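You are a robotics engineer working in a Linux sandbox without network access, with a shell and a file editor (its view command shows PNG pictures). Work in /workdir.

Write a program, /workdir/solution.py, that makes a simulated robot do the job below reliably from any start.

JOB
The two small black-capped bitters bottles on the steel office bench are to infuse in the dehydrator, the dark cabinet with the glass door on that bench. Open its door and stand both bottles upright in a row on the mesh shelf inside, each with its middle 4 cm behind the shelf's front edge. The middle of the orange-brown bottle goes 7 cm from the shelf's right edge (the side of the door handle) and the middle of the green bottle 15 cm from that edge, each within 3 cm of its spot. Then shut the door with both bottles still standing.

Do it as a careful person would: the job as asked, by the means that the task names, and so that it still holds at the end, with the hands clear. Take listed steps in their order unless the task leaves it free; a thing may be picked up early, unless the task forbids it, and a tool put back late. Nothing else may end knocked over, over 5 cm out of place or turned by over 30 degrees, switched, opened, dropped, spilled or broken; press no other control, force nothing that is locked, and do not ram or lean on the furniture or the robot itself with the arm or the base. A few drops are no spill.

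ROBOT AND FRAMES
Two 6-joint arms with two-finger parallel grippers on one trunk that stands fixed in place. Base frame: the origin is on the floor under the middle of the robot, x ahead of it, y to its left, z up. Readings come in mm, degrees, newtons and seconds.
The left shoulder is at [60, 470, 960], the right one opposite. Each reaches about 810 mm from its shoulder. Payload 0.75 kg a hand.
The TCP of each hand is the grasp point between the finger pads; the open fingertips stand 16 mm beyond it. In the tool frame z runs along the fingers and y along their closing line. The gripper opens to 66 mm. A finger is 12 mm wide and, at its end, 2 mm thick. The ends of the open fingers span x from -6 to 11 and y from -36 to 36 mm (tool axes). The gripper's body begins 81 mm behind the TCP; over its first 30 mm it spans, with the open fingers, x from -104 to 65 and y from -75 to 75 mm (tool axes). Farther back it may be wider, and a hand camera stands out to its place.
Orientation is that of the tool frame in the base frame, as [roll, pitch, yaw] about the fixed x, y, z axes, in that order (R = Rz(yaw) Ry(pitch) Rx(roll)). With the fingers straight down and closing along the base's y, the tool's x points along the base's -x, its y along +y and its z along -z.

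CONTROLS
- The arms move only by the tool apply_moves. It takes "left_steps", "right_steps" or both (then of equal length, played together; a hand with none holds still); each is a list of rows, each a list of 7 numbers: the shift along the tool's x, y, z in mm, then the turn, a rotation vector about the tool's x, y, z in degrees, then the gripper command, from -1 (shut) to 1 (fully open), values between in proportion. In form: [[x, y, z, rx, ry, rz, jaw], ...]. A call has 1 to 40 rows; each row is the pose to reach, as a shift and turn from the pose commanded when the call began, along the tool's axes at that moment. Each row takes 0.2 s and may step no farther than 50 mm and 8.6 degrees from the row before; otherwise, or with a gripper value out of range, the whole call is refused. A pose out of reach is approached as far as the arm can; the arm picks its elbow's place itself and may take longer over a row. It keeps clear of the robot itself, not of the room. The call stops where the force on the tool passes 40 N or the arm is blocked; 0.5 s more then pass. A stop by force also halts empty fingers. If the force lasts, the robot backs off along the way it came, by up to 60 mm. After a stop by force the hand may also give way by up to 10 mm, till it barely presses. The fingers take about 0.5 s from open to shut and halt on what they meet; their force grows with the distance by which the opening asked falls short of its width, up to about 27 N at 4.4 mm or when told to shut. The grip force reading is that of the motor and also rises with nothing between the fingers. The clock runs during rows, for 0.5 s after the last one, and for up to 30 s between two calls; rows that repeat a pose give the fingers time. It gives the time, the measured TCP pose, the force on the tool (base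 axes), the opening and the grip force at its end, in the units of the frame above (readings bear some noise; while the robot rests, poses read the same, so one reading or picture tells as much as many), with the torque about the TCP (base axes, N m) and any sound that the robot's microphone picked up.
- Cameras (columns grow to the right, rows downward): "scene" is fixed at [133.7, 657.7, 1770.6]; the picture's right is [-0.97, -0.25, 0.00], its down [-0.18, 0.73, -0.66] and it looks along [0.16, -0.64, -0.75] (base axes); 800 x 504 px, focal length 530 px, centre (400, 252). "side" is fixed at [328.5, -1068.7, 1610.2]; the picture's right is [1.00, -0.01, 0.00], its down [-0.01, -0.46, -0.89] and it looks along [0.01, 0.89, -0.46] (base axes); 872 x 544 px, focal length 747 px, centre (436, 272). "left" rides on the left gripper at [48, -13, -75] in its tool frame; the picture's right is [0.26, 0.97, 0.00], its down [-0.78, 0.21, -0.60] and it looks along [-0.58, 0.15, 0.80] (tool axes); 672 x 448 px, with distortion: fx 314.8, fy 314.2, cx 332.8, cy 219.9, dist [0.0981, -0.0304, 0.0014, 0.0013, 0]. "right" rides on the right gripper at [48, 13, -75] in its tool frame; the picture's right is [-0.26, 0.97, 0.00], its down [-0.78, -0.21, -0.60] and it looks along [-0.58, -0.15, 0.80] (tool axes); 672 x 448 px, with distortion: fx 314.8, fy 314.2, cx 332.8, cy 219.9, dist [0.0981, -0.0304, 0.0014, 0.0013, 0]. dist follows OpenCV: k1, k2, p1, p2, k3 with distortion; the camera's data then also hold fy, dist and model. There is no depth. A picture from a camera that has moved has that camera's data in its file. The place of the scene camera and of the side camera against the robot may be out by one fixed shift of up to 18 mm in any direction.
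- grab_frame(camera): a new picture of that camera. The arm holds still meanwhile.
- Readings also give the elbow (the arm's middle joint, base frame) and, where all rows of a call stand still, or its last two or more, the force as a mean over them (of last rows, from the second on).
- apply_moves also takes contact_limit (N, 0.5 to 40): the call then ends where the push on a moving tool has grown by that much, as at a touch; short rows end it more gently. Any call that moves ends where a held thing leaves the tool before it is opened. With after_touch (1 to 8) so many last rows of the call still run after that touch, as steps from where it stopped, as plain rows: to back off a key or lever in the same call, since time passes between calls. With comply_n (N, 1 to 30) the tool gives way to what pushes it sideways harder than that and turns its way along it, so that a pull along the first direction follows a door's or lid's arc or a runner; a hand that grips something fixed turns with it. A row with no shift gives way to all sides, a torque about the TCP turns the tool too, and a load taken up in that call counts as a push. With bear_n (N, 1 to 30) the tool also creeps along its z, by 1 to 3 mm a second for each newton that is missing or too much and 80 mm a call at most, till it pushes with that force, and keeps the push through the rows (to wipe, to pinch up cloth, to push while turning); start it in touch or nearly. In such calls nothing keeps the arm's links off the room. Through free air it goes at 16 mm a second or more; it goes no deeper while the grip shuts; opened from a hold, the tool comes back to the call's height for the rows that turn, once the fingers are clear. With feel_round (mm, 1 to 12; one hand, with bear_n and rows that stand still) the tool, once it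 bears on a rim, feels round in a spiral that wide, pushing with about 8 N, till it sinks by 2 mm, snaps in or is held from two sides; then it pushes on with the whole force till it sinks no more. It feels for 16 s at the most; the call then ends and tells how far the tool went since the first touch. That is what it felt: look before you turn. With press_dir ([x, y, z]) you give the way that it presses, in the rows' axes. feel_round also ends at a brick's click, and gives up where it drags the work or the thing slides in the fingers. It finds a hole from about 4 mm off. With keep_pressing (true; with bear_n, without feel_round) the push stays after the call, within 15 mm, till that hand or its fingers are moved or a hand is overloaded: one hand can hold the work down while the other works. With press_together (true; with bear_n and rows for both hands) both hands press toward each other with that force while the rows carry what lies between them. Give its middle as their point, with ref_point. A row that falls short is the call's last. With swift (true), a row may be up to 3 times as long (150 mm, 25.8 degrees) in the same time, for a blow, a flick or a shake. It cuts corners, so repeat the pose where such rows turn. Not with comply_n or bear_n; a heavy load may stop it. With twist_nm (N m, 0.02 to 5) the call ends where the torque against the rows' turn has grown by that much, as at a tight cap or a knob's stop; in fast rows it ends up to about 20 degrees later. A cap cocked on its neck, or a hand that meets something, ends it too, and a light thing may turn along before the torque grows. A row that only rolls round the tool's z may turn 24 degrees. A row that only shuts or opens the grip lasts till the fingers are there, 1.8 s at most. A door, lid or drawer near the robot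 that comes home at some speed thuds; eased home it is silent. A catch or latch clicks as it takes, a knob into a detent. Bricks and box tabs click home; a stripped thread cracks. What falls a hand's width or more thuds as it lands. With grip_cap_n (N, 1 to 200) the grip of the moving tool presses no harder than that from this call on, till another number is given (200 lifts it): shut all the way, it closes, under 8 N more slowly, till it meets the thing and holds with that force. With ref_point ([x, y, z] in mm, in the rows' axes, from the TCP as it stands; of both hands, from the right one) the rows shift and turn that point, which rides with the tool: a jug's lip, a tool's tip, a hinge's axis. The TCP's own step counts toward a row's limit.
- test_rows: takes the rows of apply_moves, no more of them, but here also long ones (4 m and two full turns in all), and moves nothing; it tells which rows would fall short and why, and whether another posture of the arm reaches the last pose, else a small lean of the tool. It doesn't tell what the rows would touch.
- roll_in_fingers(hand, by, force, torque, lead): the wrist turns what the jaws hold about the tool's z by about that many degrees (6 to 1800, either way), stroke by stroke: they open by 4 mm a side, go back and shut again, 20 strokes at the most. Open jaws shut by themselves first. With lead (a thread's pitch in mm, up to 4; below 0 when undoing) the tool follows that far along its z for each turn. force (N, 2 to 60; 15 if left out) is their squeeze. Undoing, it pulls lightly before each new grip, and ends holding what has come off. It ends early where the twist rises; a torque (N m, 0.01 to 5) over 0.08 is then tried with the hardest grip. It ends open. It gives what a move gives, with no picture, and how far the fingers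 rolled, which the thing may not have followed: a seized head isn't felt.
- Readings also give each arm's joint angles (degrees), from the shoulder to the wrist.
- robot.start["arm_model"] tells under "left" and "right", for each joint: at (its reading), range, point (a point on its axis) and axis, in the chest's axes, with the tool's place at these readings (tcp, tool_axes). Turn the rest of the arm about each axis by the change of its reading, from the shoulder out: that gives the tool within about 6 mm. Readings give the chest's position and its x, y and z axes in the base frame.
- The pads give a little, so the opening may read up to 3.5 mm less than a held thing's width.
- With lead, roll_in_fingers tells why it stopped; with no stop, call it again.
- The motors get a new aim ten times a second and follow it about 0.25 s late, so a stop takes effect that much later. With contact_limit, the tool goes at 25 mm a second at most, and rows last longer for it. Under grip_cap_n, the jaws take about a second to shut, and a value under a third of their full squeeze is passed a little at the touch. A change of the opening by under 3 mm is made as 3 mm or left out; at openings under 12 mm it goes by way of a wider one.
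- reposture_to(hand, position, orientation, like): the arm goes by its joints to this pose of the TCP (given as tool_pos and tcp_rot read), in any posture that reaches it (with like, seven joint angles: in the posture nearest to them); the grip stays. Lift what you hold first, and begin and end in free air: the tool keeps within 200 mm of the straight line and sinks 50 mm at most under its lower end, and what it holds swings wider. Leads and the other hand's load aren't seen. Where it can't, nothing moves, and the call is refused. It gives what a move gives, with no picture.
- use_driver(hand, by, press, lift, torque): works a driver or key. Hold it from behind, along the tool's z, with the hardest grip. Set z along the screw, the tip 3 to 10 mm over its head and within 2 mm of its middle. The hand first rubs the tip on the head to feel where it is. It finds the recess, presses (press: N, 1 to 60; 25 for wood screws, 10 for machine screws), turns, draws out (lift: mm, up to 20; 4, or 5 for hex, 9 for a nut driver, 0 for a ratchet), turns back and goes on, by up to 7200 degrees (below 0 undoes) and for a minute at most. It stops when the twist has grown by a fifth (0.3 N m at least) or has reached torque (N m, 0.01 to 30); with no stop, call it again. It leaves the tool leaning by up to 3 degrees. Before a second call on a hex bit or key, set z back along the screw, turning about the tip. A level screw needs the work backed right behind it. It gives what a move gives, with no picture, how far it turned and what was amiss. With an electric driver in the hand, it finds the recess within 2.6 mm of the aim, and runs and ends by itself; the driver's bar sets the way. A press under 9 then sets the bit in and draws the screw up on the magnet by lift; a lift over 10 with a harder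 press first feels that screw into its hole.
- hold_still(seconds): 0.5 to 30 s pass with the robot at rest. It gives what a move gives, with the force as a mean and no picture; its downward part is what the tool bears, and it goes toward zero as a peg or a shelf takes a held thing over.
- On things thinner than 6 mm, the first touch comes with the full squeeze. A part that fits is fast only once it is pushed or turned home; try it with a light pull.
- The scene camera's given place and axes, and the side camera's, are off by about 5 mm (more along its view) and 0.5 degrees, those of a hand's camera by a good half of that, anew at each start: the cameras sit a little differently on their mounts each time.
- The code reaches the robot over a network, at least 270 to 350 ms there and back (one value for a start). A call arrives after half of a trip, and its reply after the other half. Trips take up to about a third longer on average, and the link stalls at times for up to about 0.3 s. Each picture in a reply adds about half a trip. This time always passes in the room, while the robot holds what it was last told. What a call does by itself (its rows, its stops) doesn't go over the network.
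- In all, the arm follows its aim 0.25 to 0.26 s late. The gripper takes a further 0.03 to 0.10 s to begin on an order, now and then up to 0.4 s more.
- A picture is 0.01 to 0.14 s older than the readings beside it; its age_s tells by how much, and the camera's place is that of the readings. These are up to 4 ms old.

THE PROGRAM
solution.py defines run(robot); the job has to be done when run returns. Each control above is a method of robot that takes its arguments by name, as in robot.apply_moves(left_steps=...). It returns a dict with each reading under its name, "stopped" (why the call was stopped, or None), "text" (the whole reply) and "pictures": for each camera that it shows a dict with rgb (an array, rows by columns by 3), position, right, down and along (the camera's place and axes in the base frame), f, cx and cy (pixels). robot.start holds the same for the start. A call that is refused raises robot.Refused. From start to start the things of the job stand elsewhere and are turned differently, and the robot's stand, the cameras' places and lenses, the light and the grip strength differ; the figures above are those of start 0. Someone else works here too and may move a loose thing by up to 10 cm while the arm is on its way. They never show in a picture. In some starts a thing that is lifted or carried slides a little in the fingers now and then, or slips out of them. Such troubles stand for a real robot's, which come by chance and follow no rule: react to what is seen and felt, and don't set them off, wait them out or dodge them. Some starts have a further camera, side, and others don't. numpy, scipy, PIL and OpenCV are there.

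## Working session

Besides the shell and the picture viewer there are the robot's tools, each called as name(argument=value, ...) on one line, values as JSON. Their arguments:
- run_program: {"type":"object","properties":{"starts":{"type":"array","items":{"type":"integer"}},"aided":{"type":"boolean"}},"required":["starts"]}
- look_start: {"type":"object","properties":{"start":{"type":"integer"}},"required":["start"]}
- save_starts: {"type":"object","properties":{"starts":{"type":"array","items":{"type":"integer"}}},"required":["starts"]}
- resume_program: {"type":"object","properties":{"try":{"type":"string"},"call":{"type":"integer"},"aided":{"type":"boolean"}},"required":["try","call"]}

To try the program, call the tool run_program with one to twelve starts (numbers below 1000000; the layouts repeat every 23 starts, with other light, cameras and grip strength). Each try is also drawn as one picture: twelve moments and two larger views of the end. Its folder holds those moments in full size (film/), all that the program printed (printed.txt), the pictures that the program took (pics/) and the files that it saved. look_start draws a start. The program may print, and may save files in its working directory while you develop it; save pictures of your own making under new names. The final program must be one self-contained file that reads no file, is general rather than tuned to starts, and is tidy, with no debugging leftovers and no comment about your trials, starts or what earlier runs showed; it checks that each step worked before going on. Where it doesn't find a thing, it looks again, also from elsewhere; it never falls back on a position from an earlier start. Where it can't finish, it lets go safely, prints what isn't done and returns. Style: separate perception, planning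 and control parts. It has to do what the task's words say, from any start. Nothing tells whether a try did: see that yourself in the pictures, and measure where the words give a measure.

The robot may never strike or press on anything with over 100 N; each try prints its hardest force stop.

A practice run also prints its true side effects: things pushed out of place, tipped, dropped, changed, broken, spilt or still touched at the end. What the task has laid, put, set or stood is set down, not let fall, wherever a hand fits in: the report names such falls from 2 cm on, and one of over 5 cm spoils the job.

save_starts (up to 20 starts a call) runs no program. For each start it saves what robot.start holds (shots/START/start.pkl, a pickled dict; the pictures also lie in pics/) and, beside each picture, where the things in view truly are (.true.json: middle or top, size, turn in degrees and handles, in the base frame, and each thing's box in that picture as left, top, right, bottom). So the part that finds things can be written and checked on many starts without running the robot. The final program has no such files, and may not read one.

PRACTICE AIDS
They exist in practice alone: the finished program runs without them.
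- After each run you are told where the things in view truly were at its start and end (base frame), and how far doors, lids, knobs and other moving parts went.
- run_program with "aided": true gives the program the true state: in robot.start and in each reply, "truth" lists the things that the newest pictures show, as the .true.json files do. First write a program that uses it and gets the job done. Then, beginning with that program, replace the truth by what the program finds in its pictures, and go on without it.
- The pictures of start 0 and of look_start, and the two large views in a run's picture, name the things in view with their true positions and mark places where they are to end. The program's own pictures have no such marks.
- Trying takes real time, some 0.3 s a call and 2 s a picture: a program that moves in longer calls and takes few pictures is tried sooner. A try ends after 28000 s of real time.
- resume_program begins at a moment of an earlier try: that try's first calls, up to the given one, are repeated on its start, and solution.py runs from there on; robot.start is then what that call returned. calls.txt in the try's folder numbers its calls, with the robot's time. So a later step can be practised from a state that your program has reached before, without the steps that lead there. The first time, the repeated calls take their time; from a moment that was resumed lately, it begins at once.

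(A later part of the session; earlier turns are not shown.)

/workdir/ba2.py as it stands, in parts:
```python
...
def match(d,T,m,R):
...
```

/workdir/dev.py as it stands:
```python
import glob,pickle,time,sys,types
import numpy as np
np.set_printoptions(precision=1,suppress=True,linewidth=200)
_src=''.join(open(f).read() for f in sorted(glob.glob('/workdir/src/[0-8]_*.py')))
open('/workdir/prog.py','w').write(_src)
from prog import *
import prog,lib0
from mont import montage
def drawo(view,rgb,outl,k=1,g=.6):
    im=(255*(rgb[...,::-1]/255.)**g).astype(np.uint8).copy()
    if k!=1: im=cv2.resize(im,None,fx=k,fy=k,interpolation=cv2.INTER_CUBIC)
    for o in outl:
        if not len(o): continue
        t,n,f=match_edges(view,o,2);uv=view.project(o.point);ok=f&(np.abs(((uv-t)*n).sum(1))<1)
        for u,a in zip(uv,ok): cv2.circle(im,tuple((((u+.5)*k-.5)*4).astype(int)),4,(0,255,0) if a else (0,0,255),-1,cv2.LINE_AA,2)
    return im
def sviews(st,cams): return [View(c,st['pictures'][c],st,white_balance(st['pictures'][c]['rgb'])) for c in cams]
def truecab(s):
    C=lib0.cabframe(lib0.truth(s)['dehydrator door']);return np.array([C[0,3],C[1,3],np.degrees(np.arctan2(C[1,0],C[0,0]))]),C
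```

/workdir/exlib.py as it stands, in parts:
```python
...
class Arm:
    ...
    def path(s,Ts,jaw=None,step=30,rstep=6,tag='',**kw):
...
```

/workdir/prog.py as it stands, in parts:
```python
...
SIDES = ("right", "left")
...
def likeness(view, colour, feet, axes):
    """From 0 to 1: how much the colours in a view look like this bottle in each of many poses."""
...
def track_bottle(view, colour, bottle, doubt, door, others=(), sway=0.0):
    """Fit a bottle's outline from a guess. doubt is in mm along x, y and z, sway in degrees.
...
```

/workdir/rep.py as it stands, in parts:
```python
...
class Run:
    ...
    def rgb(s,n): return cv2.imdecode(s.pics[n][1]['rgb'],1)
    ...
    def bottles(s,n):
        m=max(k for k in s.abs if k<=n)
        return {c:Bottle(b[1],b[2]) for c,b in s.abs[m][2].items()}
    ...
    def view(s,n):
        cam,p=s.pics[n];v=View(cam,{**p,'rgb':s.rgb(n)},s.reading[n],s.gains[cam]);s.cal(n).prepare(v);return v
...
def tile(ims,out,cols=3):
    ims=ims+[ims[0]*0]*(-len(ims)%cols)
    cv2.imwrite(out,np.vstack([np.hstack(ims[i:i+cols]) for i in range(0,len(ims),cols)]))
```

run_program(starts=[102,103,104,105,106,107,108,109,110,111,112,113], aided=true)

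```text
start 102: the program ran to its end; ended at 279 s after 128 calls; force stops 0; side effects: none; picture: runs/009_start102/film.png
truly, at the start (base frame, mm): dehydrator door middle [489.0, -103.0, 1034.0], turned to 0.0 degrees (shut 0.0, open 105.0); orange bitters bottle middle [340.0, -313.0, 972.0], turned 90.0 degrees; celery bitters bottle middle [456.0, -303.0, 972.0], turned -80.0 degrees; dehydrator dry key middle [481.0, -200.0, 1195.0], slid to -0.0 (shut 0.0, open 4.0); tip cup middle [407.0, 377.0, 935.0], turned 170.0 degrees; two-unit coin middle [407.0, 393.0, 905.0], turned -137.0 degrees; one-unit coin middle [393.0, 369.0, 905.0], turned -46.0 degrees; orange slice middle [400.0, 550.0, 903.0], turned 90.0 degrees; fifty-cent coin middle [421.0, 369.0, 905.0], turned 63.0 degrees; coin counter switch middle [524.0, 250.0, 985.0], turned to -0.0 degrees (shut 0.0, open 44.0); orange slice middle [397.0, -70.0, 903.0], turned -114.0 degrees; date label printer print key middle [637.0, 630.0, 1014.0], slid to -0.0 (shut 0.0, open 4.0)
truly, at the end (base frame, mm): dehydrator door middle [489.0, -103.0, 1034.0], turned to -0.0 degrees (shut 0.0, open 105.0); orange bitters bottle middle [560.0, -188.0, 1036.0], turned 96.0 degrees; celery bitters bottle middle [562.0, -98.0, 1036.0], turned -73.0 degrees; tip cup middle [407.0, 377.0, 935.0], turned 170.0 degrees; dehydrator dry key middle [481.0, -200.0, 1195.0], slid to -0.0 (shut 0.0, open 4.0); two-unit coin middle [407.0, 393.0, 905.0], turned -137.0 degrees; one-unit coin middle [393.0, 369.0, 905.0], turned -46.0 degrees; orange slice middle [400.0, 550.0, 903.0], turned 90.0 degrees; fifty-cent coin middle [421.0, 369.0, 905.0], turned 63.0 degrees; orange slice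 middle [397.0, -70.0, 903.0], turned -114.0 degrees; coin counter switch middle [524.0, 250.0, 985.0], turned to -0.0 degrees (shut 0.0, open 44.0); date label printer print key middle [637.0, 630.0, 1014.0], slid to -0.0 (shut 0.0, open 4.0)
truly, parts that move: dehydrator door turns from 0 (shut) to 105 (open) degrees: 0 at the start, 0 to 69.9 on the way, -0 at the end; dehydrator dry key slides from 0 (shut) to 4 (open) mm: -0 at the start, -0 to -0 on the way, -0 at the end; coin counter switch turns from 0 (shut) to 44 (open) degrees: -0 at the start, -0 to -0 on the way, -0 at the end; date label printer print key slides from 0 (shut) to 4 (open) mm: -0 at the start, -0 to -0 on the way, -0 at the end; dehydrator tray slides from 0 (shut) to 220 (open) mm: 0 at the start, 0 to 0 on the way, 0 at the end; dehydrator fan turns from 0 (shut) to 360 (open) degrees: 0 at the start, 0 to 0 on the way, 0 at the end
Done: both bottles stand on their spots and the door is shut.
END {'orange': array([  72.8, -254. ,   64. ]), 'green': array([  78.3, -164.7,   64. ])} calls 128 clock 278.7

start 103: the program ran to its end; ended at 290 s after 140 calls; force stops 0; side effects: none; picture: runs/009_start103/film.png
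truly, at the start (base frame, mm): dehydrator door middle [489.0, -52.0, 1034.0], turned to 0.0 degrees (shut 0.0, open 105.0); orange bitters bottle middle [327.0, -262.0, 972.0], turned 3.0 degrees; celery bitters bottle middle [416.0, -251.0, 972.0], turned -87.0 degrees; dehydrator dry key middle [481.0, -150.0, 1195.0], slid to -0.0 (shut 0.0, open 4.0); tip cup middle [407.0, 444.0, 935.0], turned 170.0 degrees; one-unit coin middle [393.0, 436.0, 905.0], turned -46.0 degrees; two-unit coin middle [407.0, 460.0, 905.0], turned -137.0 degrees; fifty-cent coin middle [421.0, 436.0, 905.0], turned 63.0 degrees; orange slice middle [400.0, 600.0, 903.0], turned 90.0 degrees; orange slice middle [397.0, -20.0, 903.0], turned -114.0 degrees; date label printer print key middle [637.0, 680.0, 1014.0], slid to -0.0 (shut 0.0, open 4.0); dehydrator tray middle [652.0, -50.0, 963.0], slid to 0.0 (shut 0.0, open 220.0)
truly, at the end (base frame, mm): dehydrator door middle [489.0, -52.0, 1034.0], turned to -0.0 degrees (shut 0.0, open 105.0); celery bitters bottle middle [559.0, -51.0, 1036.0], turned -89.0 degrees; tip cup middle [407.0, 444.0, 935.0], turned 170.0 degrees; one-unit coin middle [393.0, 436.0, 905.0], turned -46.0 degrees; two-unit coin middle [407.0, 460.0, 905.0], turned -137.0 degrees; dehydrator dry key middle [481.0, -150.0, 1195.0], slid to -0.0 (shut 0.0, open 4.0); fifty-cent coin middle [421.0, 436.0, 905.0], turned 63.0 degrees; orange slice middle [400.0, 600.0, 903.0], turned 90.0 degrees; orange slice middle [397.0, -20.0, 903.0], turned -114.0 degrees; coin counter switch middle [523.0, 300.0, 985.0], turned to -0.0 degrees (shut 0.0, open 44.0); date label printer print key middle [637.0, 680.0, 1014.0], slid to -0.0 (shut 0.0, open 4.0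)
truly, parts that move: dehydrator door turns from 0 (shut) to 105 (open) degrees: 0 at the start, 0 to 68.8 on the way, -0 at the end; dehydrator dry key slides from 0 (shut) to 4 (open) mm: -0 at the start, -0 to -0 on the way, -0 at the end; date label printer print key slides from 0 (shut) to 4 (open) mm: -0 at the start, -0 to -0 on the way, -0 at the end; dehydrator tray slides from 0 (shut) to 220 (open) mm: 0 at the start, 0 to 0 on the way, 0 at the end; coin counter switch turns from 0 (shut) to 44 (open) degrees: -0 at the start, -0 to -0 on the way, -0 at the end
Setback: the orange bottle has slid in the fingers.
Done: both bottles stand on their spots and the door is shut.
END {'orange': array([  78. , -254.8,   63.9]), 'green': array([  74.2, -165.5,   63.4])} calls 140 clock 289.4

start 104: the program ran to its end; ended at 228 s after 103 calls; force stops 0; side effects: none; picture: runs/009_start104/film.png
truly, at the start (base frame, mm): dehydrator door middle [489.0, -53.0, 1034.0], turned to 0.0 degrees (shut 0.0, open 105.0); orange bitters bottle middle [340.0, -276.0, 972.0], turned 90.0 degrees; celery bitters bottle middle [469.0, -291.0, 972.0], turned 85.0 degrees; dehydrator dry key middle [481.0, -150.0, 1195.0], slid to -0.0 (shut 0.0, open 4.0); tip cup middle [407.0, 414.0, 935.0], turned 170.0 degrees; one-unit coin middle [393.0, 406.0, 905.0], turned -46.0 degrees; two-unit coin middle [407.0, 430.0, 905.0], turned -137.0 degrees; fifty-cent coin middle [421.0, 406.0, 905.0], turned 63.0 degrees; orange slice middle [400.0, 600.0, 903.0], turned 90.0 degrees; coin counter switch middle [524.0, 300.0, 985.0], turned to -0.0 degrees (shut 0.0, open 44.0); orange slice middle [397.0, -20.0, 903.0], turned -114.0 degrees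; date label printer print key middle [637.0, 680.0, 1014.0], slid to -0.0 (shut 0.0, open 4.0)
truly, at the end (base frame, mm): dehydrator door middle [489.0, -53.0, 1034.0], turned to -0.0 degrees (shut 0.0, open 105.0); orange bitters bottle middle [559.0, -137.0, 1036.0], turned 92.0 degrees; celery bitters bottle middle [560.0, -51.0, 1036.0], turned 95.0 degrees; tip cup middle [407.0, 414.0, 935.0], turned 170.0 degrees; one-unit coin middle [393.0, 406.0, 905.0], turned -46.0 degrees; two-unit coin middle [407.0, 430.0, 905.0], turned -137.0 degrees; dehydrator dry key middle [481.0, -150.0, 1195.0], slid to -0.0 (shut 0.0, open 4.0); fifty-cent coin middle [421.0, 406.0, 905.0], turned 63.0 degrees; orange slice middle [400.0, 600.0, 903.0], turned 90.0 degrees; orange slice middle [397.0, -20.0, 903.0], turned -114.0 degrees; coin counter switch middle [524.0, 300.0, 985.0], turned to -0.0 degrees (shut 0.0, open 44.0); date label printer print key middle [637.0, 680.0, 1014.0], slid to -0.0 (shut 0.0, open 4.0)
truly, parts that move: dehydrator door turns from 0 (shut) to 105 (open) degrees: 0 at the start, 0 to 69.5 on the way, -0 at the end; dehydrator dry key slides from 0 (shut) to 4 (open) mm: -0 at the start, -0 to -0 on the way, -0 at the end; coin counter switch turns from 0 (shut) to 44 (open) degrees: -0 at the start, -0 to -0 on the way, -0 at the end; date label printer print key slides from 0 (shut) to 4 (open) mm: -0 at the start, -0 to -0 on the way, -0 at the end; dehydrator tray slides from 0 (shut) to 220 (open) mm: 0 at the start, 0 to 0 on the way, 0 at the end
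Done: both bottles stand on their spots and the door is shut.
END {'orange': array([  73.6, -253.5,   64.2]), 'green': array([  74.4, -167.5,   64.4])} calls 103 clock 226.9

start 105: the program ran to its end; ended at 304 s after 132 calls; force stops 0; side effects: none; picture: runs/009_start105/film.png
truly, at the start (base frame, mm): dehydrator door middle [489.0, 147.0, 1034.0], turned to 0.0 degrees (shut 0.0, open 105.0); orange bitters bottle middle [332.0, -49.0, 972.0], turned 176.0 degrees; celery bitters bottle middle [448.0, -55.0, 972.0], turned 91.0 degrees; dehydrator dry key middle [481.0, 50.0, 1195.0], slid to -0.0 (shut 0.0, open 4.0); orange slice middle [397.0, 180.0, 903.0], turned -114.0 degrees; dehydrator tray middle [652.0, 150.0, 963.0], slid to 0.0 (shut 0.0, open 220.0)
truly, at the end (base frame, mm): dehydrator door middle [489.0, 147.0, 1034.0], turned to -0.0 degrees (shut 0.0, open 105.0); orange bitters bottle middle [560.0, 66.0, 1036.0], turned 174.0 degrees; dehydrator dry key middle [481.0, 50.0, 1195.0], slid to -0.0 (shut 0.0, open 4.0); orange slice middle [397.0, 180.0, 903.0], turned -114.0 degrees
truly, parts that move: dehydrator door turns from 0 (shut) to 105 (open) degrees: 0 at the start, 0 to 101.1 on the way, -0 at the end; dehydrator dry key slides from 0 (shut) to 4 (open) mm: -0 at the start, -0 to -0 on the way, -0 at the end; dehydrator tray slides from 0 (shut) to 220 (open) mm: 0 at the start, 0 to 0 on the way, 0 at the end; coin counter switch turns from 0 (shut) to 44 (open) degrees: -0 at the start, -0 to -0 on the way, -0 at the end; dehydrator fan turns from 0 (shut) to 360 (open) degrees: 0 at the start, 0 to 0 on the way, 0 at the end
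Done: both bottles stand on their spots and the door is shut.
END {'orange': array([  72.5, -250.1,   64.3]), 'green': array([  70.4, -166.3,   64.5])} calls 132 clock 303.8

start 106: the program ran to its end; ended at 265 s after 125 calls; force stops 0; side effects: none; picture: runs/009_start106/film.png
truly, at the start (base frame, mm): dehydrator door middle [539.0, -3.0, 1034.0], turned to 0.0 degrees (shut 0.0, open 105.0); orange bitters bottle middle [374.0, -174.0, 972.0], turned 94.0 degrees; celery bitters bottle middle [480.0, -198.0, 972.0], turned 90.0 degrees; dehydrator dry key middle [531.0, -100.0, 1195.0], slid to -0.0 (shut 0.0, open 4.0); tip cup middle [457.0, 497.0, 935.0], turned 170.0 degrees; one-unit coin middle [443.0, 489.0, 905.0], turned -46.0 degrees; two-unit coin middle [457.0, 513.0, 905.0], turned -137.0 degrees; fifty-cent coin middle [471.0, 489.0, 905.0], turned 63.0 degrees; coin counter switch middle [574.0, 350.0, 985.0], turned to -0.0 degrees (shut 0.0, open 44.0); orange slice middle [450.0, 650.0, 903.0], turned 90.0 degrees; orange slice middle [447.0, 30.0, 903.0], turned -114.0 degrees
truly, at the end (base frame, mm): dehydrator door middle [539.0, -3.0, 1034.0], turned to -0.0 degrees (shut 0.0, open 105.0); orange bitters bottle middle [612.0, -86.0, 1036.0], turned 94.0 degrees; celery bitters bottle middle [608.0, 3.0, 1036.0], turned 95.0 degrees; dehydrator dry key middle [531.0, -100.0, 1195.0], slid to -0.0 (shut 0.0, open 4.0); tip cup middle [457.0, 497.0, 935.0], turned 170.0 degrees; one-unit coin middle [443.0, 489.0, 905.0], turned -46.0 degrees; two-unit coin middle [457.0, 513.0, 905.0], turned -137.0 degrees; fifty-cent coin middle [471.0, 489.0, 905.0], turned 63.0 degrees; orange slice middle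 [447.0, 30.0, 903.0], turned -114.0 degrees; coin counter switch middle [574.0, 350.0, 985.0], turned to -0.0 degrees (shut 0.0, open 44.0); orange slice middle [450.0, 650.0, 903.0], turned 90.0 degrees
truly, parts that move: dehydrator door turns from 0 (shut) to 105 (open) degrees: 0 at the start, 0 to 62.6 on the way, -0 at the end; dehydrator dry key slides from 0 (shut) to 4 (open) mm: -0 at the start, -0 to -0 on the way, -0 at the end; coin counter switch turns from 0 (shut) to 44 (open) degrees: -0 at the start, -0 to -0 on the way, -0 at the end; dehydrator tray slides from 0 (shut) to 220 (open) mm: 0 at the start, 0 to 0 on the way, 0 at the end
Done: both bottles stand on their spots and the door is shut.
END {'orange': array([  73.6, -251.6,   63.4]), 'green': array([  70.7, -165.9,   65.1])} calls 125 clock 264.0

start 107: the program ran to its end; ended at 310 s after 146 calls; force stops 0; side effects: none; picture: runs/009_start107/film.png
truly, at the start (base frame, mm): dehydrator door middle [539.0, -52.0, 1034.0], turned to 0.0 degrees (shut 0.0, open 105.0); orange bitters bottle middle [396.0, -228.0, 972.0], turned -176.0 degrees; celery bitters bottle middle [483.0, -259.0, 972.0], turned -174.0 degrees; dehydrator dry key middle [531.0, -150.0, 1195.0], slid to -0.0 (shut 0.0, open 4.0); tip cup middle [457.0, 467.0, 935.0], turned 170.0 degrees; two-unit coin middle [457.0, 483.0, 905.0], turned -137.0 degrees; fifty-cent coin middle [471.0, 459.0, 905.0], turned 63.0 degrees; orange slice middle [450.0, 600.0, 903.0], turned 90.0 degrees; coin counter switch middle [573.0, 300.0, 985.0], turned to -0.0 degrees (shut 0.0, open 44.0); orange slice middle [447.0, -20.0, 903.0], turned -114.0 degrees
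truly, at the end (base frame, mm): dehydrator door middle [539.0, -52.0, 1034.0], turned to 0.0 degrees (shut 0.0, open 105.0); orange bitters bottle middle [611.0, -136.0, 1036.0], turned -173.0 degrees; celery bitters bottle middle [610.0, -49.0, 1036.0], turned -168.0 degrees; tip cup middle [457.0, 467.0, 935.0], turned 170.0 degrees; dehydrator dry key middle [531.0, -150.0, 1195.0], slid to -0.0 (shut 0.0, open 4.0); two-unit coin middle [457.0, 483.0, 905.0], turned -137.0 degrees; fifty-cent coin middle [471.0, 459.0, 905.0], turned 63.0 degrees; orange slice middle [447.0, -20.0, 903.0], turned -114.0 degrees; orange slice middle [450.0, 600.0, 903.0], turned 90.0 degrees; coin counter switch middle [573.0, 300.0, 985.0], turned to -0.0 degrees (shut 0.0, open 44.0)
truly, parts that move: dehydrator door turns from 0 (shut) to 105 (open) degrees: 0 at the start, 0 to 69.4 on the way, 0 at the end; dehydrator dry key slides from 0 (shut) to 4 (open) mm: -0 at the start, -0 to -0 on the way, -0 at the end; coin counter switch turns from 0 (shut) to 44 (open) degrees: -0 at the start, -0 to -0 on the way, -0 at the end; dehydrator tray slides from 0 (shut) to 220 (open) mm: 0 at the start, 0 to 0.1 on the way, 0.1 at the end; dehydrator fan turns from 0 (shut) to 360 (open) degrees: 0 at the start, 0 to 0 on the way, 0 at the end
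Done: both bottles stand on their spots and the door is shut.
END {'orange': array([  70.7, -251.8,   64.8]), 'green': array([  66.8, -167.4,   65.4])} calls 146 clock 309.2

start 108: the program ran to its end; ended at 229 s after 106 calls; force stops 0; side effects: none; picture: runs/009_start108/film.png
truly, at the start (base frame, mm): dehydrator door middle [539.0, -3.0, 1034.0], turned to 0.0 degrees (shut 0.0, open 105.0); orange bitters bottle middle [379.0, -220.0, 972.0], turned 85.0 degrees; celery bitters bottle middle [473.0, -244.0, 972.0], turned 96.0 degrees; dehydrator dry key middle [531.0, -100.0, 1195.0], slid to -0.0 (shut 0.0, open 4.0); orange slice middle [447.0, 30.0, 903.0], turned -114.0 degrees; coin counter switch middle [574.0, 350.0, 985.0], turned to -0.0 degrees (shut 0.0, open 44.0)
truly, at the end (base frame, mm): dehydrator door middle [539.0, -3.0, 1034.0], turned to 0.0 degrees (shut 0.0, open 105.0); orange bitters bottle middle [608.0, -86.0, 1036.0], turned 82.0 degrees; celery bitters bottle middle [609.0, 1.0, 1036.0], turned 101.0 degrees; dehydrator dry key middle [531.0, -100.0, 1195.0], slid to -0.0 (shut 0.0, open 4.0); orange slice middle [447.0, 30.0, 903.0], turned -114.0 degrees; orange slice middle [450.0, 650.0, 903.0], turned 90.0 degrees; coin counter switch middle [574.0, 350.0, 985.0], turned to -0.0 degrees (shut 0.0, open 44.0)
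truly, parts that move: dehydrator door turns from 0 (shut) to 105 (open) degrees: 0 at the start, 0 to 64.9 on the way, 0 at the end; dehydrator dry key slides from 0 (shut) to 4 (open) mm: -0 at the start, -0 to -0 on the way, -0 at the end; coin counter switch turns from 0 (shut) to 44 (open) degrees: -0 at the start, -0 to -0 on the way, -0 at the end; dehydrator tray slides from 0 (shut) to 220 (open) mm: 0 at the start, 0 to 0 on the way, 0 at the end
Done: both bottles stand on their spots and the door is shut.
END {'orange': array([  70.5, -252.5,   64.2]), 'green': array([  73.4, -164.8,   63.7])} calls 106 clock 228.2

start 109: the program ran to its end; ended at 223 s after 106 calls; force stops 0; side effects: none; picture: runs/009_start109/film.png
truly, at the start (base frame, mm): dehydrator door middle [539.0, -3.0, 1034.0], turned to 0.0 degrees (shut 0.0, open 105.0); orange bitters bottle middle [390.0, -218.0, 972.0], turned 90.0 degrees; celery bitters bottle middle [480.0, -223.0, 972.0], turned 90.0 degrees; dehydrator dry key middle [531.0, -100.0, 1195.0], slid to -0.0 (shut 0.0, open 4.0); tip cup middle [457.0, 472.0, 935.0], turned 170.0 degrees; two-unit coin middle [457.0, 488.0, 905.0], turned -137.0 degrees; fifty-cent coin middle [471.0, 464.0, 905.0], turned 63.0 degrees; orange slice middle [450.0, 650.0, 903.0], turned 90.0 degrees; coin counter switch middle [574.0, 350.0, 985.0], turned to -0.0 degrees (shut 0.0, open 44.0); orange slice middle [447.0, 30.0, 903.0], turned -114.0 degrees
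truly, at the end (base frame, mm): dehydrator door middle [539.0, -3.0, 1034.0], turned to 0.0 degrees (shut 0.0, open 105.0); orange bitters bottle middle [610.0, -87.0, 1036.0], turned 90.0 degrees; celery bitters bottle middle [610.0, 1.0, 1036.0], turned 90.0 degrees; tip cup middle [457.0, 472.0, 935.0], turned 170.0 degrees; dehydrator dry key middle [531.0, -100.0, 1195.0], slid to -0.0 (shut 0.0, open 4.0); two-unit coin middle [457.0, 488.0, 905.0], turned -137.0 degrees; fifty-cent coin middle [471.0, 464.0, 905.0], turned 63.0 degrees; orange slice middle [447.0, 30.0, 903.0], turned -114.0 degrees; orange slice middle [450.0, 650.0, 903.0], turned 90.0 degrees; coin counter switch middle [574.0, 350.0, 985.0], turned to -0.0 degrees (shut 0.0, open 44.0)
truly, parts that move: dehydrator door turns from 0 (shut) to 105 (open) degrees: 0 at the start, 0 to 64.1 on the way, 0 at the end; dehydrator dry key slides from 0 (shut) to 4 (open) mm: -0 at the start, -0 to -0 on the way, -0 at the end; coin counter switch turns from 0 (shut) to 44 (open) degrees: -0 at the start, -0 to -0 on the way, -0 at the end; dehydrator tray slides from 0 (shut) to 220 (open) mm: 0 at the start, 0 to 0.1 on the way, 0.1 at the end; dehydrator fan turns from 0 (shut) to 360 (open) degrees: 0 at the start, 0 to 0 on the way, 0 at the end
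Done: both bottles stand on their spots and the door is shut.
END {'orange': array([  73.4, -252.9,   64.3]), 'green': array([  73.5, -165.3,   64.1])} calls 106 clock 222.2

start 110: the program ran to its end; ended at 238 s after 106 calls; force stops 0; side effects: none; picture: runs/009_start110/film.png
truly, at the start (base frame, mm): dehydrator door middle [539.0, -103.0, 1034.0], turned to 0.0 degrees (shut 0.0, open 105.0); orange bitters bottle middle [390.0, -331.0, 972.0], turned 90.0 degrees; celery bitters bottle middle [504.0, -314.0, 972.0], turned 82.0 degrees; dehydrator dry key middle [531.0, -200.0, 1195.0], slid to -0.0 (shut 0.0, open 4.0); tip cup middle [457.0, 359.0, 935.0], turned 170.0 degrees; orange slice middle [450.0, 550.0, 903.0], turned 90.0 degrees; coin counter switch middle [574.0, 250.0, 985.0], turned to -0.0 degrees (shut 0.0, open 44.0); orange slice middle [447.0, -70.0, 903.0], turned -114.0 degrees; date label printer print key middle [687.0, 630.0, 1014.0], slid to -0.0 (shut 0.0, open 4.0)
truly, at the end (base frame, mm): dehydrator door middle [539.0, -103.0, 1034.0], turned to -0.0 degrees (shut 0.0, open 105.0); orange bitters bottle middle [611.0, -185.0, 1036.0], turned 94.0 degrees; celery bitters bottle middle [608.0, -98.0, 1036.0], turned 89.0 degrees; dehydrator dry key middle [531.0, -200.0, 1195.0], slid to -0.0 (shut 0.0, open 4.0); orange slice middle [447.0, -70.0, 903.0], turned -114.0 degrees; tip cup middle [457.0, 359.0, 935.0], turned 170.0 degrees; orange slice middle [450.0, 550.0, 903.0], turned 90.0 degrees; coin counter switch middle [574.0, 250.0, 985.0], turned to -0.0 degrees (shut 0.0, open 44.0); date label printer print key middle [687.0, 630.0, 1014.0], slid to -0.0 (shut 0.0, open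 4.0)
truly, parts that move: dehydrator door turns from 0 (shut) to 105 (open) degrees: 0 at the start, 0 to 69.9 on the way, -0 at the end; dehydrator dry key slides from 0 (shut) to 4 (open) mm: -0 at the start, -0 to -0 on the way, -0 at the end; coin counter switch turns from 0 (shut) to 44 (open) degrees: -0 at the start, -0 to -0 on the way, -0 at the end; date label printer print key slides from 0 (shut) to 4 (open) mm: -0 at the start, -0 to -0 on the way, -0 at the end; dehydrator fan turns from 0 (shut) to 360 (open) degrees: 0 at the start, 0 to 0 on the way, 0 at the end; dehydrator tray slides from 0 (shut) to 220 (open) mm: 0 at the start, 0 to 0 on the way, -0 at the end
Done: both bottles stand on their spots and the door is shut.
END {'orange': array([  74.7, -251.5,   64.6]), 'green': array([  74.3, -167.1,   63.7])} calls 106 clock 237.6

start 111: the program ran to its end; ended at 259 s after 126 calls; force stops 0; side effects: none; picture: runs/009_start111/film.png
truly, at the start (base frame, mm): dehydrator door middle [489.0, -53.0, 1034.0], turned to 0.0 degrees (shut 0.0, open 105.0); orange bitters bottle middle [340.0, -229.0, 972.0], turned 90.0 degrees; celery bitters bottle middle [437.0, -260.0, 972.0], turned -80.0 degrees; dehydrator dry key middle [481.0, -150.0, 1195.0], slid to -0.0 (shut 0.0, open 4.0); tip cup middle [407.0, 461.0, 935.0], turned 170.0 degrees; one-unit coin middle [393.0, 453.0, 905.0], turned -46.0 degrees; two-unit coin middle [407.0, 477.0, 905.0], turned -137.0 degrees; fifty-cent coin middle [421.0, 453.0, 905.0], turned 63.0 degrees; orange slice middle [400.0, 600.0, 903.0], turned 90.0 degrees; coin counter switch middle [524.0, 300.0, 985.0], turned to -0.0 degrees (shut 0.0, open 44.0); orange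 slice middle [397.0, -20.0, 903.0], turned -114.0 degrees; date label printer print key middle [637.0, 680.0, 1014.0], slid to -0.0 (shut 0.0, open 4.0)
truly, at the end (base frame, mm): dehydrator door middle [489.0, -53.0, 1034.0], turned to -0.0 degrees (shut 0.0, open 105.0); orange bitters bottle middle [558.0, -134.0, 1036.0], turned 93.0 degrees; celery bitters bottle middle [559.0, -47.0, 1036.0], turned -77.0 degrees; tip cup middle [407.0, 461.0, 935.0], turned 170.0 degrees; one-unit coin middle [393.0, 453.0, 905.0], turned -46.0 degrees; two-unit coin middle [407.0, 477.0, 905.0], turned -137.0 degrees; dehydrator dry key middle [481.0, -150.0, 1195.0], slid to -0.0 (shut 0.0, open 4.0); fifty-cent coin middle [421.0, 453.0, 905.0], turned 63.0 degrees; orange slice middle [400.0, 600.0, 903.0], turned 90.0 degrees; orange slice middle [397.0, -20.0, 903.0], turned -114.0 degrees; coin counter switch middle [524.0, 300.0, 985.0], turned to -0.0 degrees (shut 0.0, open 44.0); date label printer print key middle [637.0, 680.0, 1014.0], slid to -0.0 (shut 0.0, open 4.0)
truly, parts that move: dehydrator door turns from 0 (shut) to 105 (open) degrees: 0 at the start, 0 to 69.2 on the way, -0 at the end; dehydrator dry key slides from 0 (shut) to 4 (open) mm: -0 at the start, -0 to -0 on the way, -0 at the end; coin counter switch turns from 0 (shut) to 44 (open) degrees: -0 at the start, -0 to -0 on the way, -0 at the end; date label printer print key slides from 0 (shut) to 4 (open) mm: -0 at the start, -0 to -0 on the way, -0 at the end; dehydrator fan turns from 0 (shut) to 360 (open) degrees: 0 at the start, 0 to 0 on the way, 0 at the end; dehydrator tray slides from 0 (shut) to 220 (open) mm: 0 at the start, 0 to 0 on the way, 0 at the end
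Done: both bottles stand on their spots and the door is shut.
END {'orange': array([  73.1, -249.5,   63.4]), 'green': array([  72.4, -162.8,   63.9])} calls 126 clock 257.9

start 112: the program ran to its end; ended at 232 s after 108 calls; force stops 0; side effects: none; picture: runs/009_start112/film.png
truly, at the start (base frame, mm): dehydrator door middle [539.0, -2.0, 1034.0], turned to 0.0 degrees (shut 0.0, open 105.0); orange bitters bottle middle [390.0, -199.0, 972.0], turned 90.0 degrees; celery bitters bottle middle [482.0, -232.0, 972.0], turned 79.0 degrees; dehydrator dry key middle [531.0, -100.0, 1195.0], slid to -0.0 (shut 0.0, open 4.0); orange slice middle [447.0, 30.0, 903.0], turned -114.0 degrees; coin counter switch middle [573.0, 350.0, 985.0], turned to -0.0 degrees (shut 0.0, open 44.0)
truly, at the end (base frame, mm): dehydrator door middle [539.0, -2.0, 1034.0], turned to 0.0 degrees (shut 0.0, open 105.0); orange bitters bottle middle [607.0, -89.0, 1036.0], turned 89.0 degrees; celery bitters bottle middle [610.0, 0.0, 1036.0], turned 84.0 degrees; dehydrator dry key middle [531.0, -100.0, 1195.0], slid to -0.0 (shut 0.0, open 4.0); tip cup middle [457.0, 491.0, 935.0], turned 170.0 degrees; orange slice middle [447.0, 30.0, 903.0], turned -114.0 degrees; orange slice middle [450.0, 650.0, 903.0], turned 90.0 degrees; coin counter switch middle [573.0, 350.0, 985.0], turned to -0.0 degrees (shut 0.0, open 44.0)
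truly, parts that move: dehydrator door turns from 0 (shut) to 105 (open) degrees: 0 at the start, 0 to 64.6 on the way, 0 at the end; dehydrator dry key slides from 0 (shut) to 4 (open) mm: -0 at the start, -0 to -0 on the way, -0 at the end; coin counter switch turns from 0 (shut) to 44 (open) degrees: -0 at the start, -0 to -0 on the way, -0 at the end; dehydrator tray slides from 0 (shut) to 220 (open) mm: 0 at the start, 0 to 0 on the way, 0 at the end
Done: both bottles stand on their spots and the door is shut.
END {'orange': array([  69.3, -255.6,   64.1]), 'green': array([  74.1, -168.2,   64.4])} calls 108 clock 230.7

start 113: the program ran to its end; ended at 241 s after 110 calls; force stops 0; side effects: none; picture: runs/009_start113/film.png
truly, at the start (base frame, mm): dehydrator door middle [489.0, -53.0, 1034.0], turned to 0.0 degrees (shut 0.0, open 105.0); orange bitters bottle middle [346.0, -275.0, 972.0], turned -1.0 degrees; celery bitters bottle middle [430.0, -261.0, 972.0], turned 90.0 degrees; dehydrator dry key middle [481.0, -150.0, 1195.0], slid to -0.0 (shut 0.0, open 4.0); tip cup middle [407.0, 434.0, 935.0], turned 170.0 degrees; one-unit coin middle [393.0, 426.0, 905.0], turned -46.0 degrees; two-unit coin middle [407.0, 450.0, 905.0], turned -137.0 degrees; fifty-cent coin middle [421.0, 426.0, 905.0], turned 63.0 degrees; orange slice middle [400.0, 600.0, 903.0], turned 90.0 degrees; coin counter switch middle [524.0, 300.0, 985.0], turned to -0.0 degrees (shut 0.0, open 44.0); orange slice middle [397.0, -20.0, 903.0], turned -114.0 degrees; date label printer print key middle [637.0, 680.0, 1014.0], slid to -0.0 (shut 0.0, open 4.0)
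truly, at the end (base frame, mm): dehydrator door middle [489.0, -53.0, 1034.0], turned to -0.0 degrees (shut 0.0, open 105.0); orange bitters bottle middle [560.0, -138.0, 1036.0], turned 2.0 degrees; celery bitters bottle middle [560.0, -50.0, 1036.0], turned 92.0 degrees; tip cup middle [407.0, 434.0, 935.0], turned 170.0 degrees; one-unit coin middle [393.0, 426.0, 905.0], turned -46.0 degrees; two-unit coin middle [407.0, 450.0, 905.0], turned -137.0 degrees; dehydrator dry key middle [481.0, -150.0, 1195.0], slid to -0.0 (shut 0.0, open 4.0); fifty-cent coin middle [421.0, 426.0, 905.0], turned 63.0 degrees; orange slice middle [400.0, 600.0, 903.0], turned 90.0 degrees; orange slice middle [397.0, -20.0, 903.0], turned -114.0 degrees; coin counter switch middle [524.0, 300.0, 985.0], turned to -0.0 degrees (shut 0.0, open 44.0); date label printer print key middle [637.0, 680.0, 1014.0], slid to -0.0 (shut 0.0, open 4.0)
truly, parts that move: dehydrator door turns from 0 (shut) to 105 (open) degrees: 0 at the start, 0 to 68.8 on the way, -0 at the end; dehydrator dry key slides from 0 (shut) to 4 (open) mm: -0 at the start, -0 to -0 on the way, -0 at the end; coin counter switch turns from 0 (shut) to 44 (open) degrees: -0 at the start, -0 to -0 on the way, -0 at the end; date label printer print key slides from 0 (shut) to 4 (open) mm: -0 at the start, -0 to -0 on the way, -0 at the end; dehydrator tray slides from 0 (shut) to 220 (open) mm: 0 at the start, 0 to 0 on the way, 0 at the end; dehydrator fan turns from 0 (shut) to 360 (open) degrees: 0 at the start, 0 to 0 on the way, 0 at the end
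Done: both bottles stand on their spots and the door is shut.
END {'orange': array([  74.3, -253.2,   63.9]), 'green': array([  71.4, -166.6,   64.6])} calls 110 clock 240.7
```

```bash
cd /workdir && cat > sm.py <<'E'
"""Short account of runs: steps, setbacks, stops, sounds, weak fits."""
import sys,re,glob,os,numpy as np
for pat in sys.argv[1:]:
  for d in sorted(glob.glob(f'/workdir/runs/{pat}*')):
    out=[];fmax=0;weak=0
    for l in open(d+'/trace.txt'):
        l=l.rstrip()
        if re.match(r'(SWING_DOOR|PICK_UP|MOVE_ASIDE|STAND_UP|PUT_BACK)',l): out.append(l.replace('SWING_DOOR ','sw').replace('PICK_UP ','pk:').replace('MOVE_ASIDE ','aside:').replace('orange','o').replace('green','g'))
        if l.startswith('!!'): out.append('['+l[11:]+']')
        m=re.search(r' F \[(.*?)\] w \S+ (.*)',l)
        if m:
            fmax=max(fmax,np.linalg.norm(eval(m[1])))
            if m[2].strip() not in('','click'): out.append('<'+m[2].strip()[:70]+'>')
        if re.match(r'\s+held \w+ None',l): out.append('held?')
        if re.match(r'\s+standing \w+ None',l): out.append('standing?')
        if re.match(r'\s+#\d+ see (right|left) 0/',l): weak+=1
        if 'Traceback' in l: out.append('CRASH')
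    print(os.path.basename(d),' '.join(out),'| F %.0f'%fmax,'nofit',weak)
E
python sm.py 009
```

```text
009_start102 aside:g pk:g sw70 pk:o pk:g sw0 | F 29 nofit 23
009_start103 aside:g pk:g sw70 pk:o [the orange bottle has slid in the fingers] PUT_BACK pk:o pk:g sw0 | F 15 nofit 23
009_start104 sw70 pk:o pk:g sw0 | F 18 nofit 23
009_start105 aside:g pk:g sw100 pk:o pk:g sw0 | F 26 nofit 20
009_start106 aside:g pk:g sw65 pk:o pk:g sw0 | F 34 nofit 22
009_start107 aside:o pk:o aside:g pk:g sw70 pk:o pk:g sw0 | F 15 nofit 24
009_start108 sw65 pk:o pk:g sw0 | F 13 nofit 20
009_start109 sw65 pk:o pk:g sw0 | F 18 nofit 17
009_start110 sw70 pk:o pk:g sw0 | F 22 nofit 22
009_start111 aside:o pk:o sw70 pk:o pk:g sw0 | F 24 nofit 26
009_start112 sw65 pk:o pk:g sw0 | F 12 nofit 21
009_start113 sw70 pk:o pk:g sw0 | F 12 nofit 22
```

View /workdir/runs/009_start107/film.png

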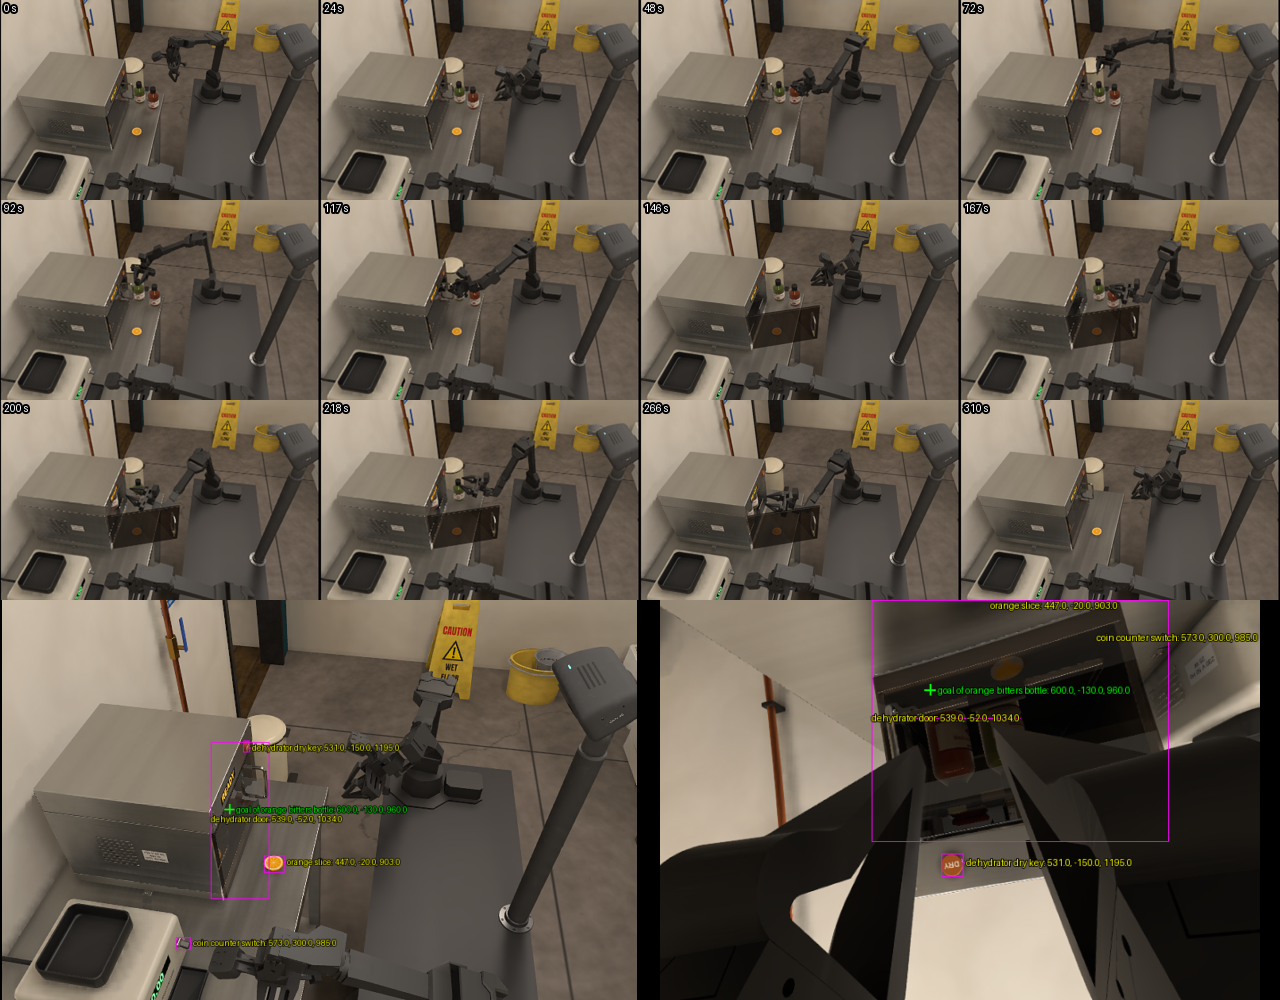

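```bash
cd /workdir && grep -n "SETBACK" -B22 -A14 runs/009_start103/trace.txt | grep -v "miss \[\|see right" | cut -c1-210
```

```text
100-SHELVE orange
101-PICK_UP orange
102-  #45 jaw 66 -> 65.9 way [-264.3 -249.4  288.2    9.9   45.4]  
103-  #46 t=118 r n=13 way [-226.5 -366.   131.   -10.   -14.8] lag [-0.13, 0.07, 0.26, -0.35, 0.4, 0.29] F [-0.1, 2.5, 6.6] w 65.9  
106-    standing orange (array([-157.3, -377.7,    0.3]), 'by', array([0.1, 0.1, 0.1])) [0.79, 0.79]
107-  #48 t=121 r n=7 way [-188.3 -372.6  130.2  -10.1  -15.2] lag [0.03, -0.38, -0.0, -0.05, -0.16, 0.3] F [-2.5, 1.4, 3.2] w 65.9  
110-    standing orange (array([-158.2, -377.7,    0.4]), 'by', array([-0.8,  0. ,  0.2])) [0.79, 0.8]
111-  #50 t=124 r n=7 way [-155.9 -377.5  131.5  -10.2  -15.1] lag [-0.08, -0.27, -0.33, -0.34, -0.09, 0.43] F [-5.9, -7.9, 3.8] w 65.9  
113-  #51 jaw 0 -> 27.6 way [-155.3 -377.2  131.7  -10.1  -15.1]  
115-    held orange (array([-158. , -376.6,    1. ]), array([0., 0.]), 'by', array([0.3, 1. , 0.8]), 'tool', array([-0.1,  0.1, -2.9])) [0.71, 0.71]
116-BRING [-158.  -376.6   18.   -10. ] 8.0
117-  #53 TRUE orange [-155.  -376.     0.8] tilt 0
118-  #53 t=128 r n=5 way [-154.8 -375.9  152.2  -10.   -15.5] lag [-0.05, -1.79, -0.45, -0.41, 0.12, -0.01] F [-0.8, -1.3, -4.8] w 27.4  
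121-    held orange (array([-154.4, -375.6,    0.8]), array([-0.4, -0.2]), 'by', array([  2.1,  -0.7, -20.7]), 'tool', array([20.5, -0.4, -6.3])) [0.67, 0.55]
122:!! SETBACK the orange bottle has slid in the fingers
123-LET_GO
124-PUT_BACK
125-SET_DOWN
126-  #55 t=131 r n=6 way [-155.1 -376.3  152.4   -9.7  -17. ] lag [-0.03, 0.94, 0.2, 1.09, -0.54, 0.73] F [0.9, -0.7, 23.7] w 27.4  
128-RELEASE
129-  #56 t=132 r n=1 way [-155.1 -376.3  152.4   -9.7  -17. ] lag [0.0, -0.94, -0.23, -0.12, 0.11, 0.0] F [3.4, -0.2, 0.8] w 27.4  
130-  #57 jaw 54 -> 54.5 way [-155.5 -376.8  151.9   -9.8  -16.8]  
131-  #58 t=136 r n=8 way [-202.6 -369.7  147.7   -9.7  -16.5] lag [0.12, -1.83, -0.19, -0.16, 0.48, -0.67] F [4.4, 6.9, -7.9] w 54.5  
133-LOCATE ('orange', 'green')
134-  #59 see scene 225/377 door 67.7
135-    spot scene orange False (array([-154.7, -376.6,    0.2]), array([0., 0., 1.]))
136-    spot scene green False (array([ -57.7, -387.9,    0.3]), array([0., 0., 1.]))
```

```bash
cd /workdir && cat > t27.py <<'E'
from rep import *
ims=[]
for d in sorted(glob.glob('runs/009_*'))[:12:2]:
    r=Run(d[5:]);n=max(k for k,v in r.pics.items() if v[0] in SIDES);v=r.view(n)
    B=r.bottles(n);out=[]
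    im=(255*(r.rgb(n)[...,::-1]/255.)**.55).astype(np.uint8)[::-1,::-1]
    ims.append(cv2.resize(np.ascontiguousarray(im),(448,299),interpolation=cv2.INTER_AREA))
    for c,b in B.items():
        s,sh=track_bottle(v,c,b,[4,4,1],None)
        out.append((c,(s.foot-b.foot).round().tolist(),round(sh,2),round(likeness(v,c,b.foot[None],b.axis[None])[0],2)))
    print(d,out)
tile(ims,'v/fin.png',3)
E
python t27.py
```

```text
runs/009_start102 [('orange', [1.0, -0.0, 0.0], np.float64(0.33), np.float64(0.82)), ('green', [0.0, 0.0, 0.0], 0.0, np.float64(0.12))]
runs/009_start104 [('orange', [-0.0, 1.0, -0.0], np.float64(0.47), np.float64(0.81)), ('green', [0.0, 0.0, 0.0], 0.0, np.float64(0.14))]
runs/009_start106 [('orange', [1.0, -0.0, 1.0], np.float64(0.18), np.float64(0.4)), ('green', [-0.0, 2.0, -0.0], np.float64(0.26), np.float64(0.19))]
runs/009_start108 [('orange', [1.0, -0.0, 0.0], np.float64(0.51), np.float64(0.81)), ('green', [0.0, 0.0, 0.0], 0.0, np.float64(0.16))]
runs/009_start110 [('orange', [-0.0, 1.0, -0.0], np.float64(0.36), np.float64(0.82)), ('green', [0.0, 0.0, 0.0], 0.0, np.float64(0.05))]
runs/009_start112 [('orange', [-7.0, -0.0, -2.0], np.float64(0.2), np.float64(0.8)), ('green', [0.0, 0.0, 0.0], 0.0, np.float64(0.08))]
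```

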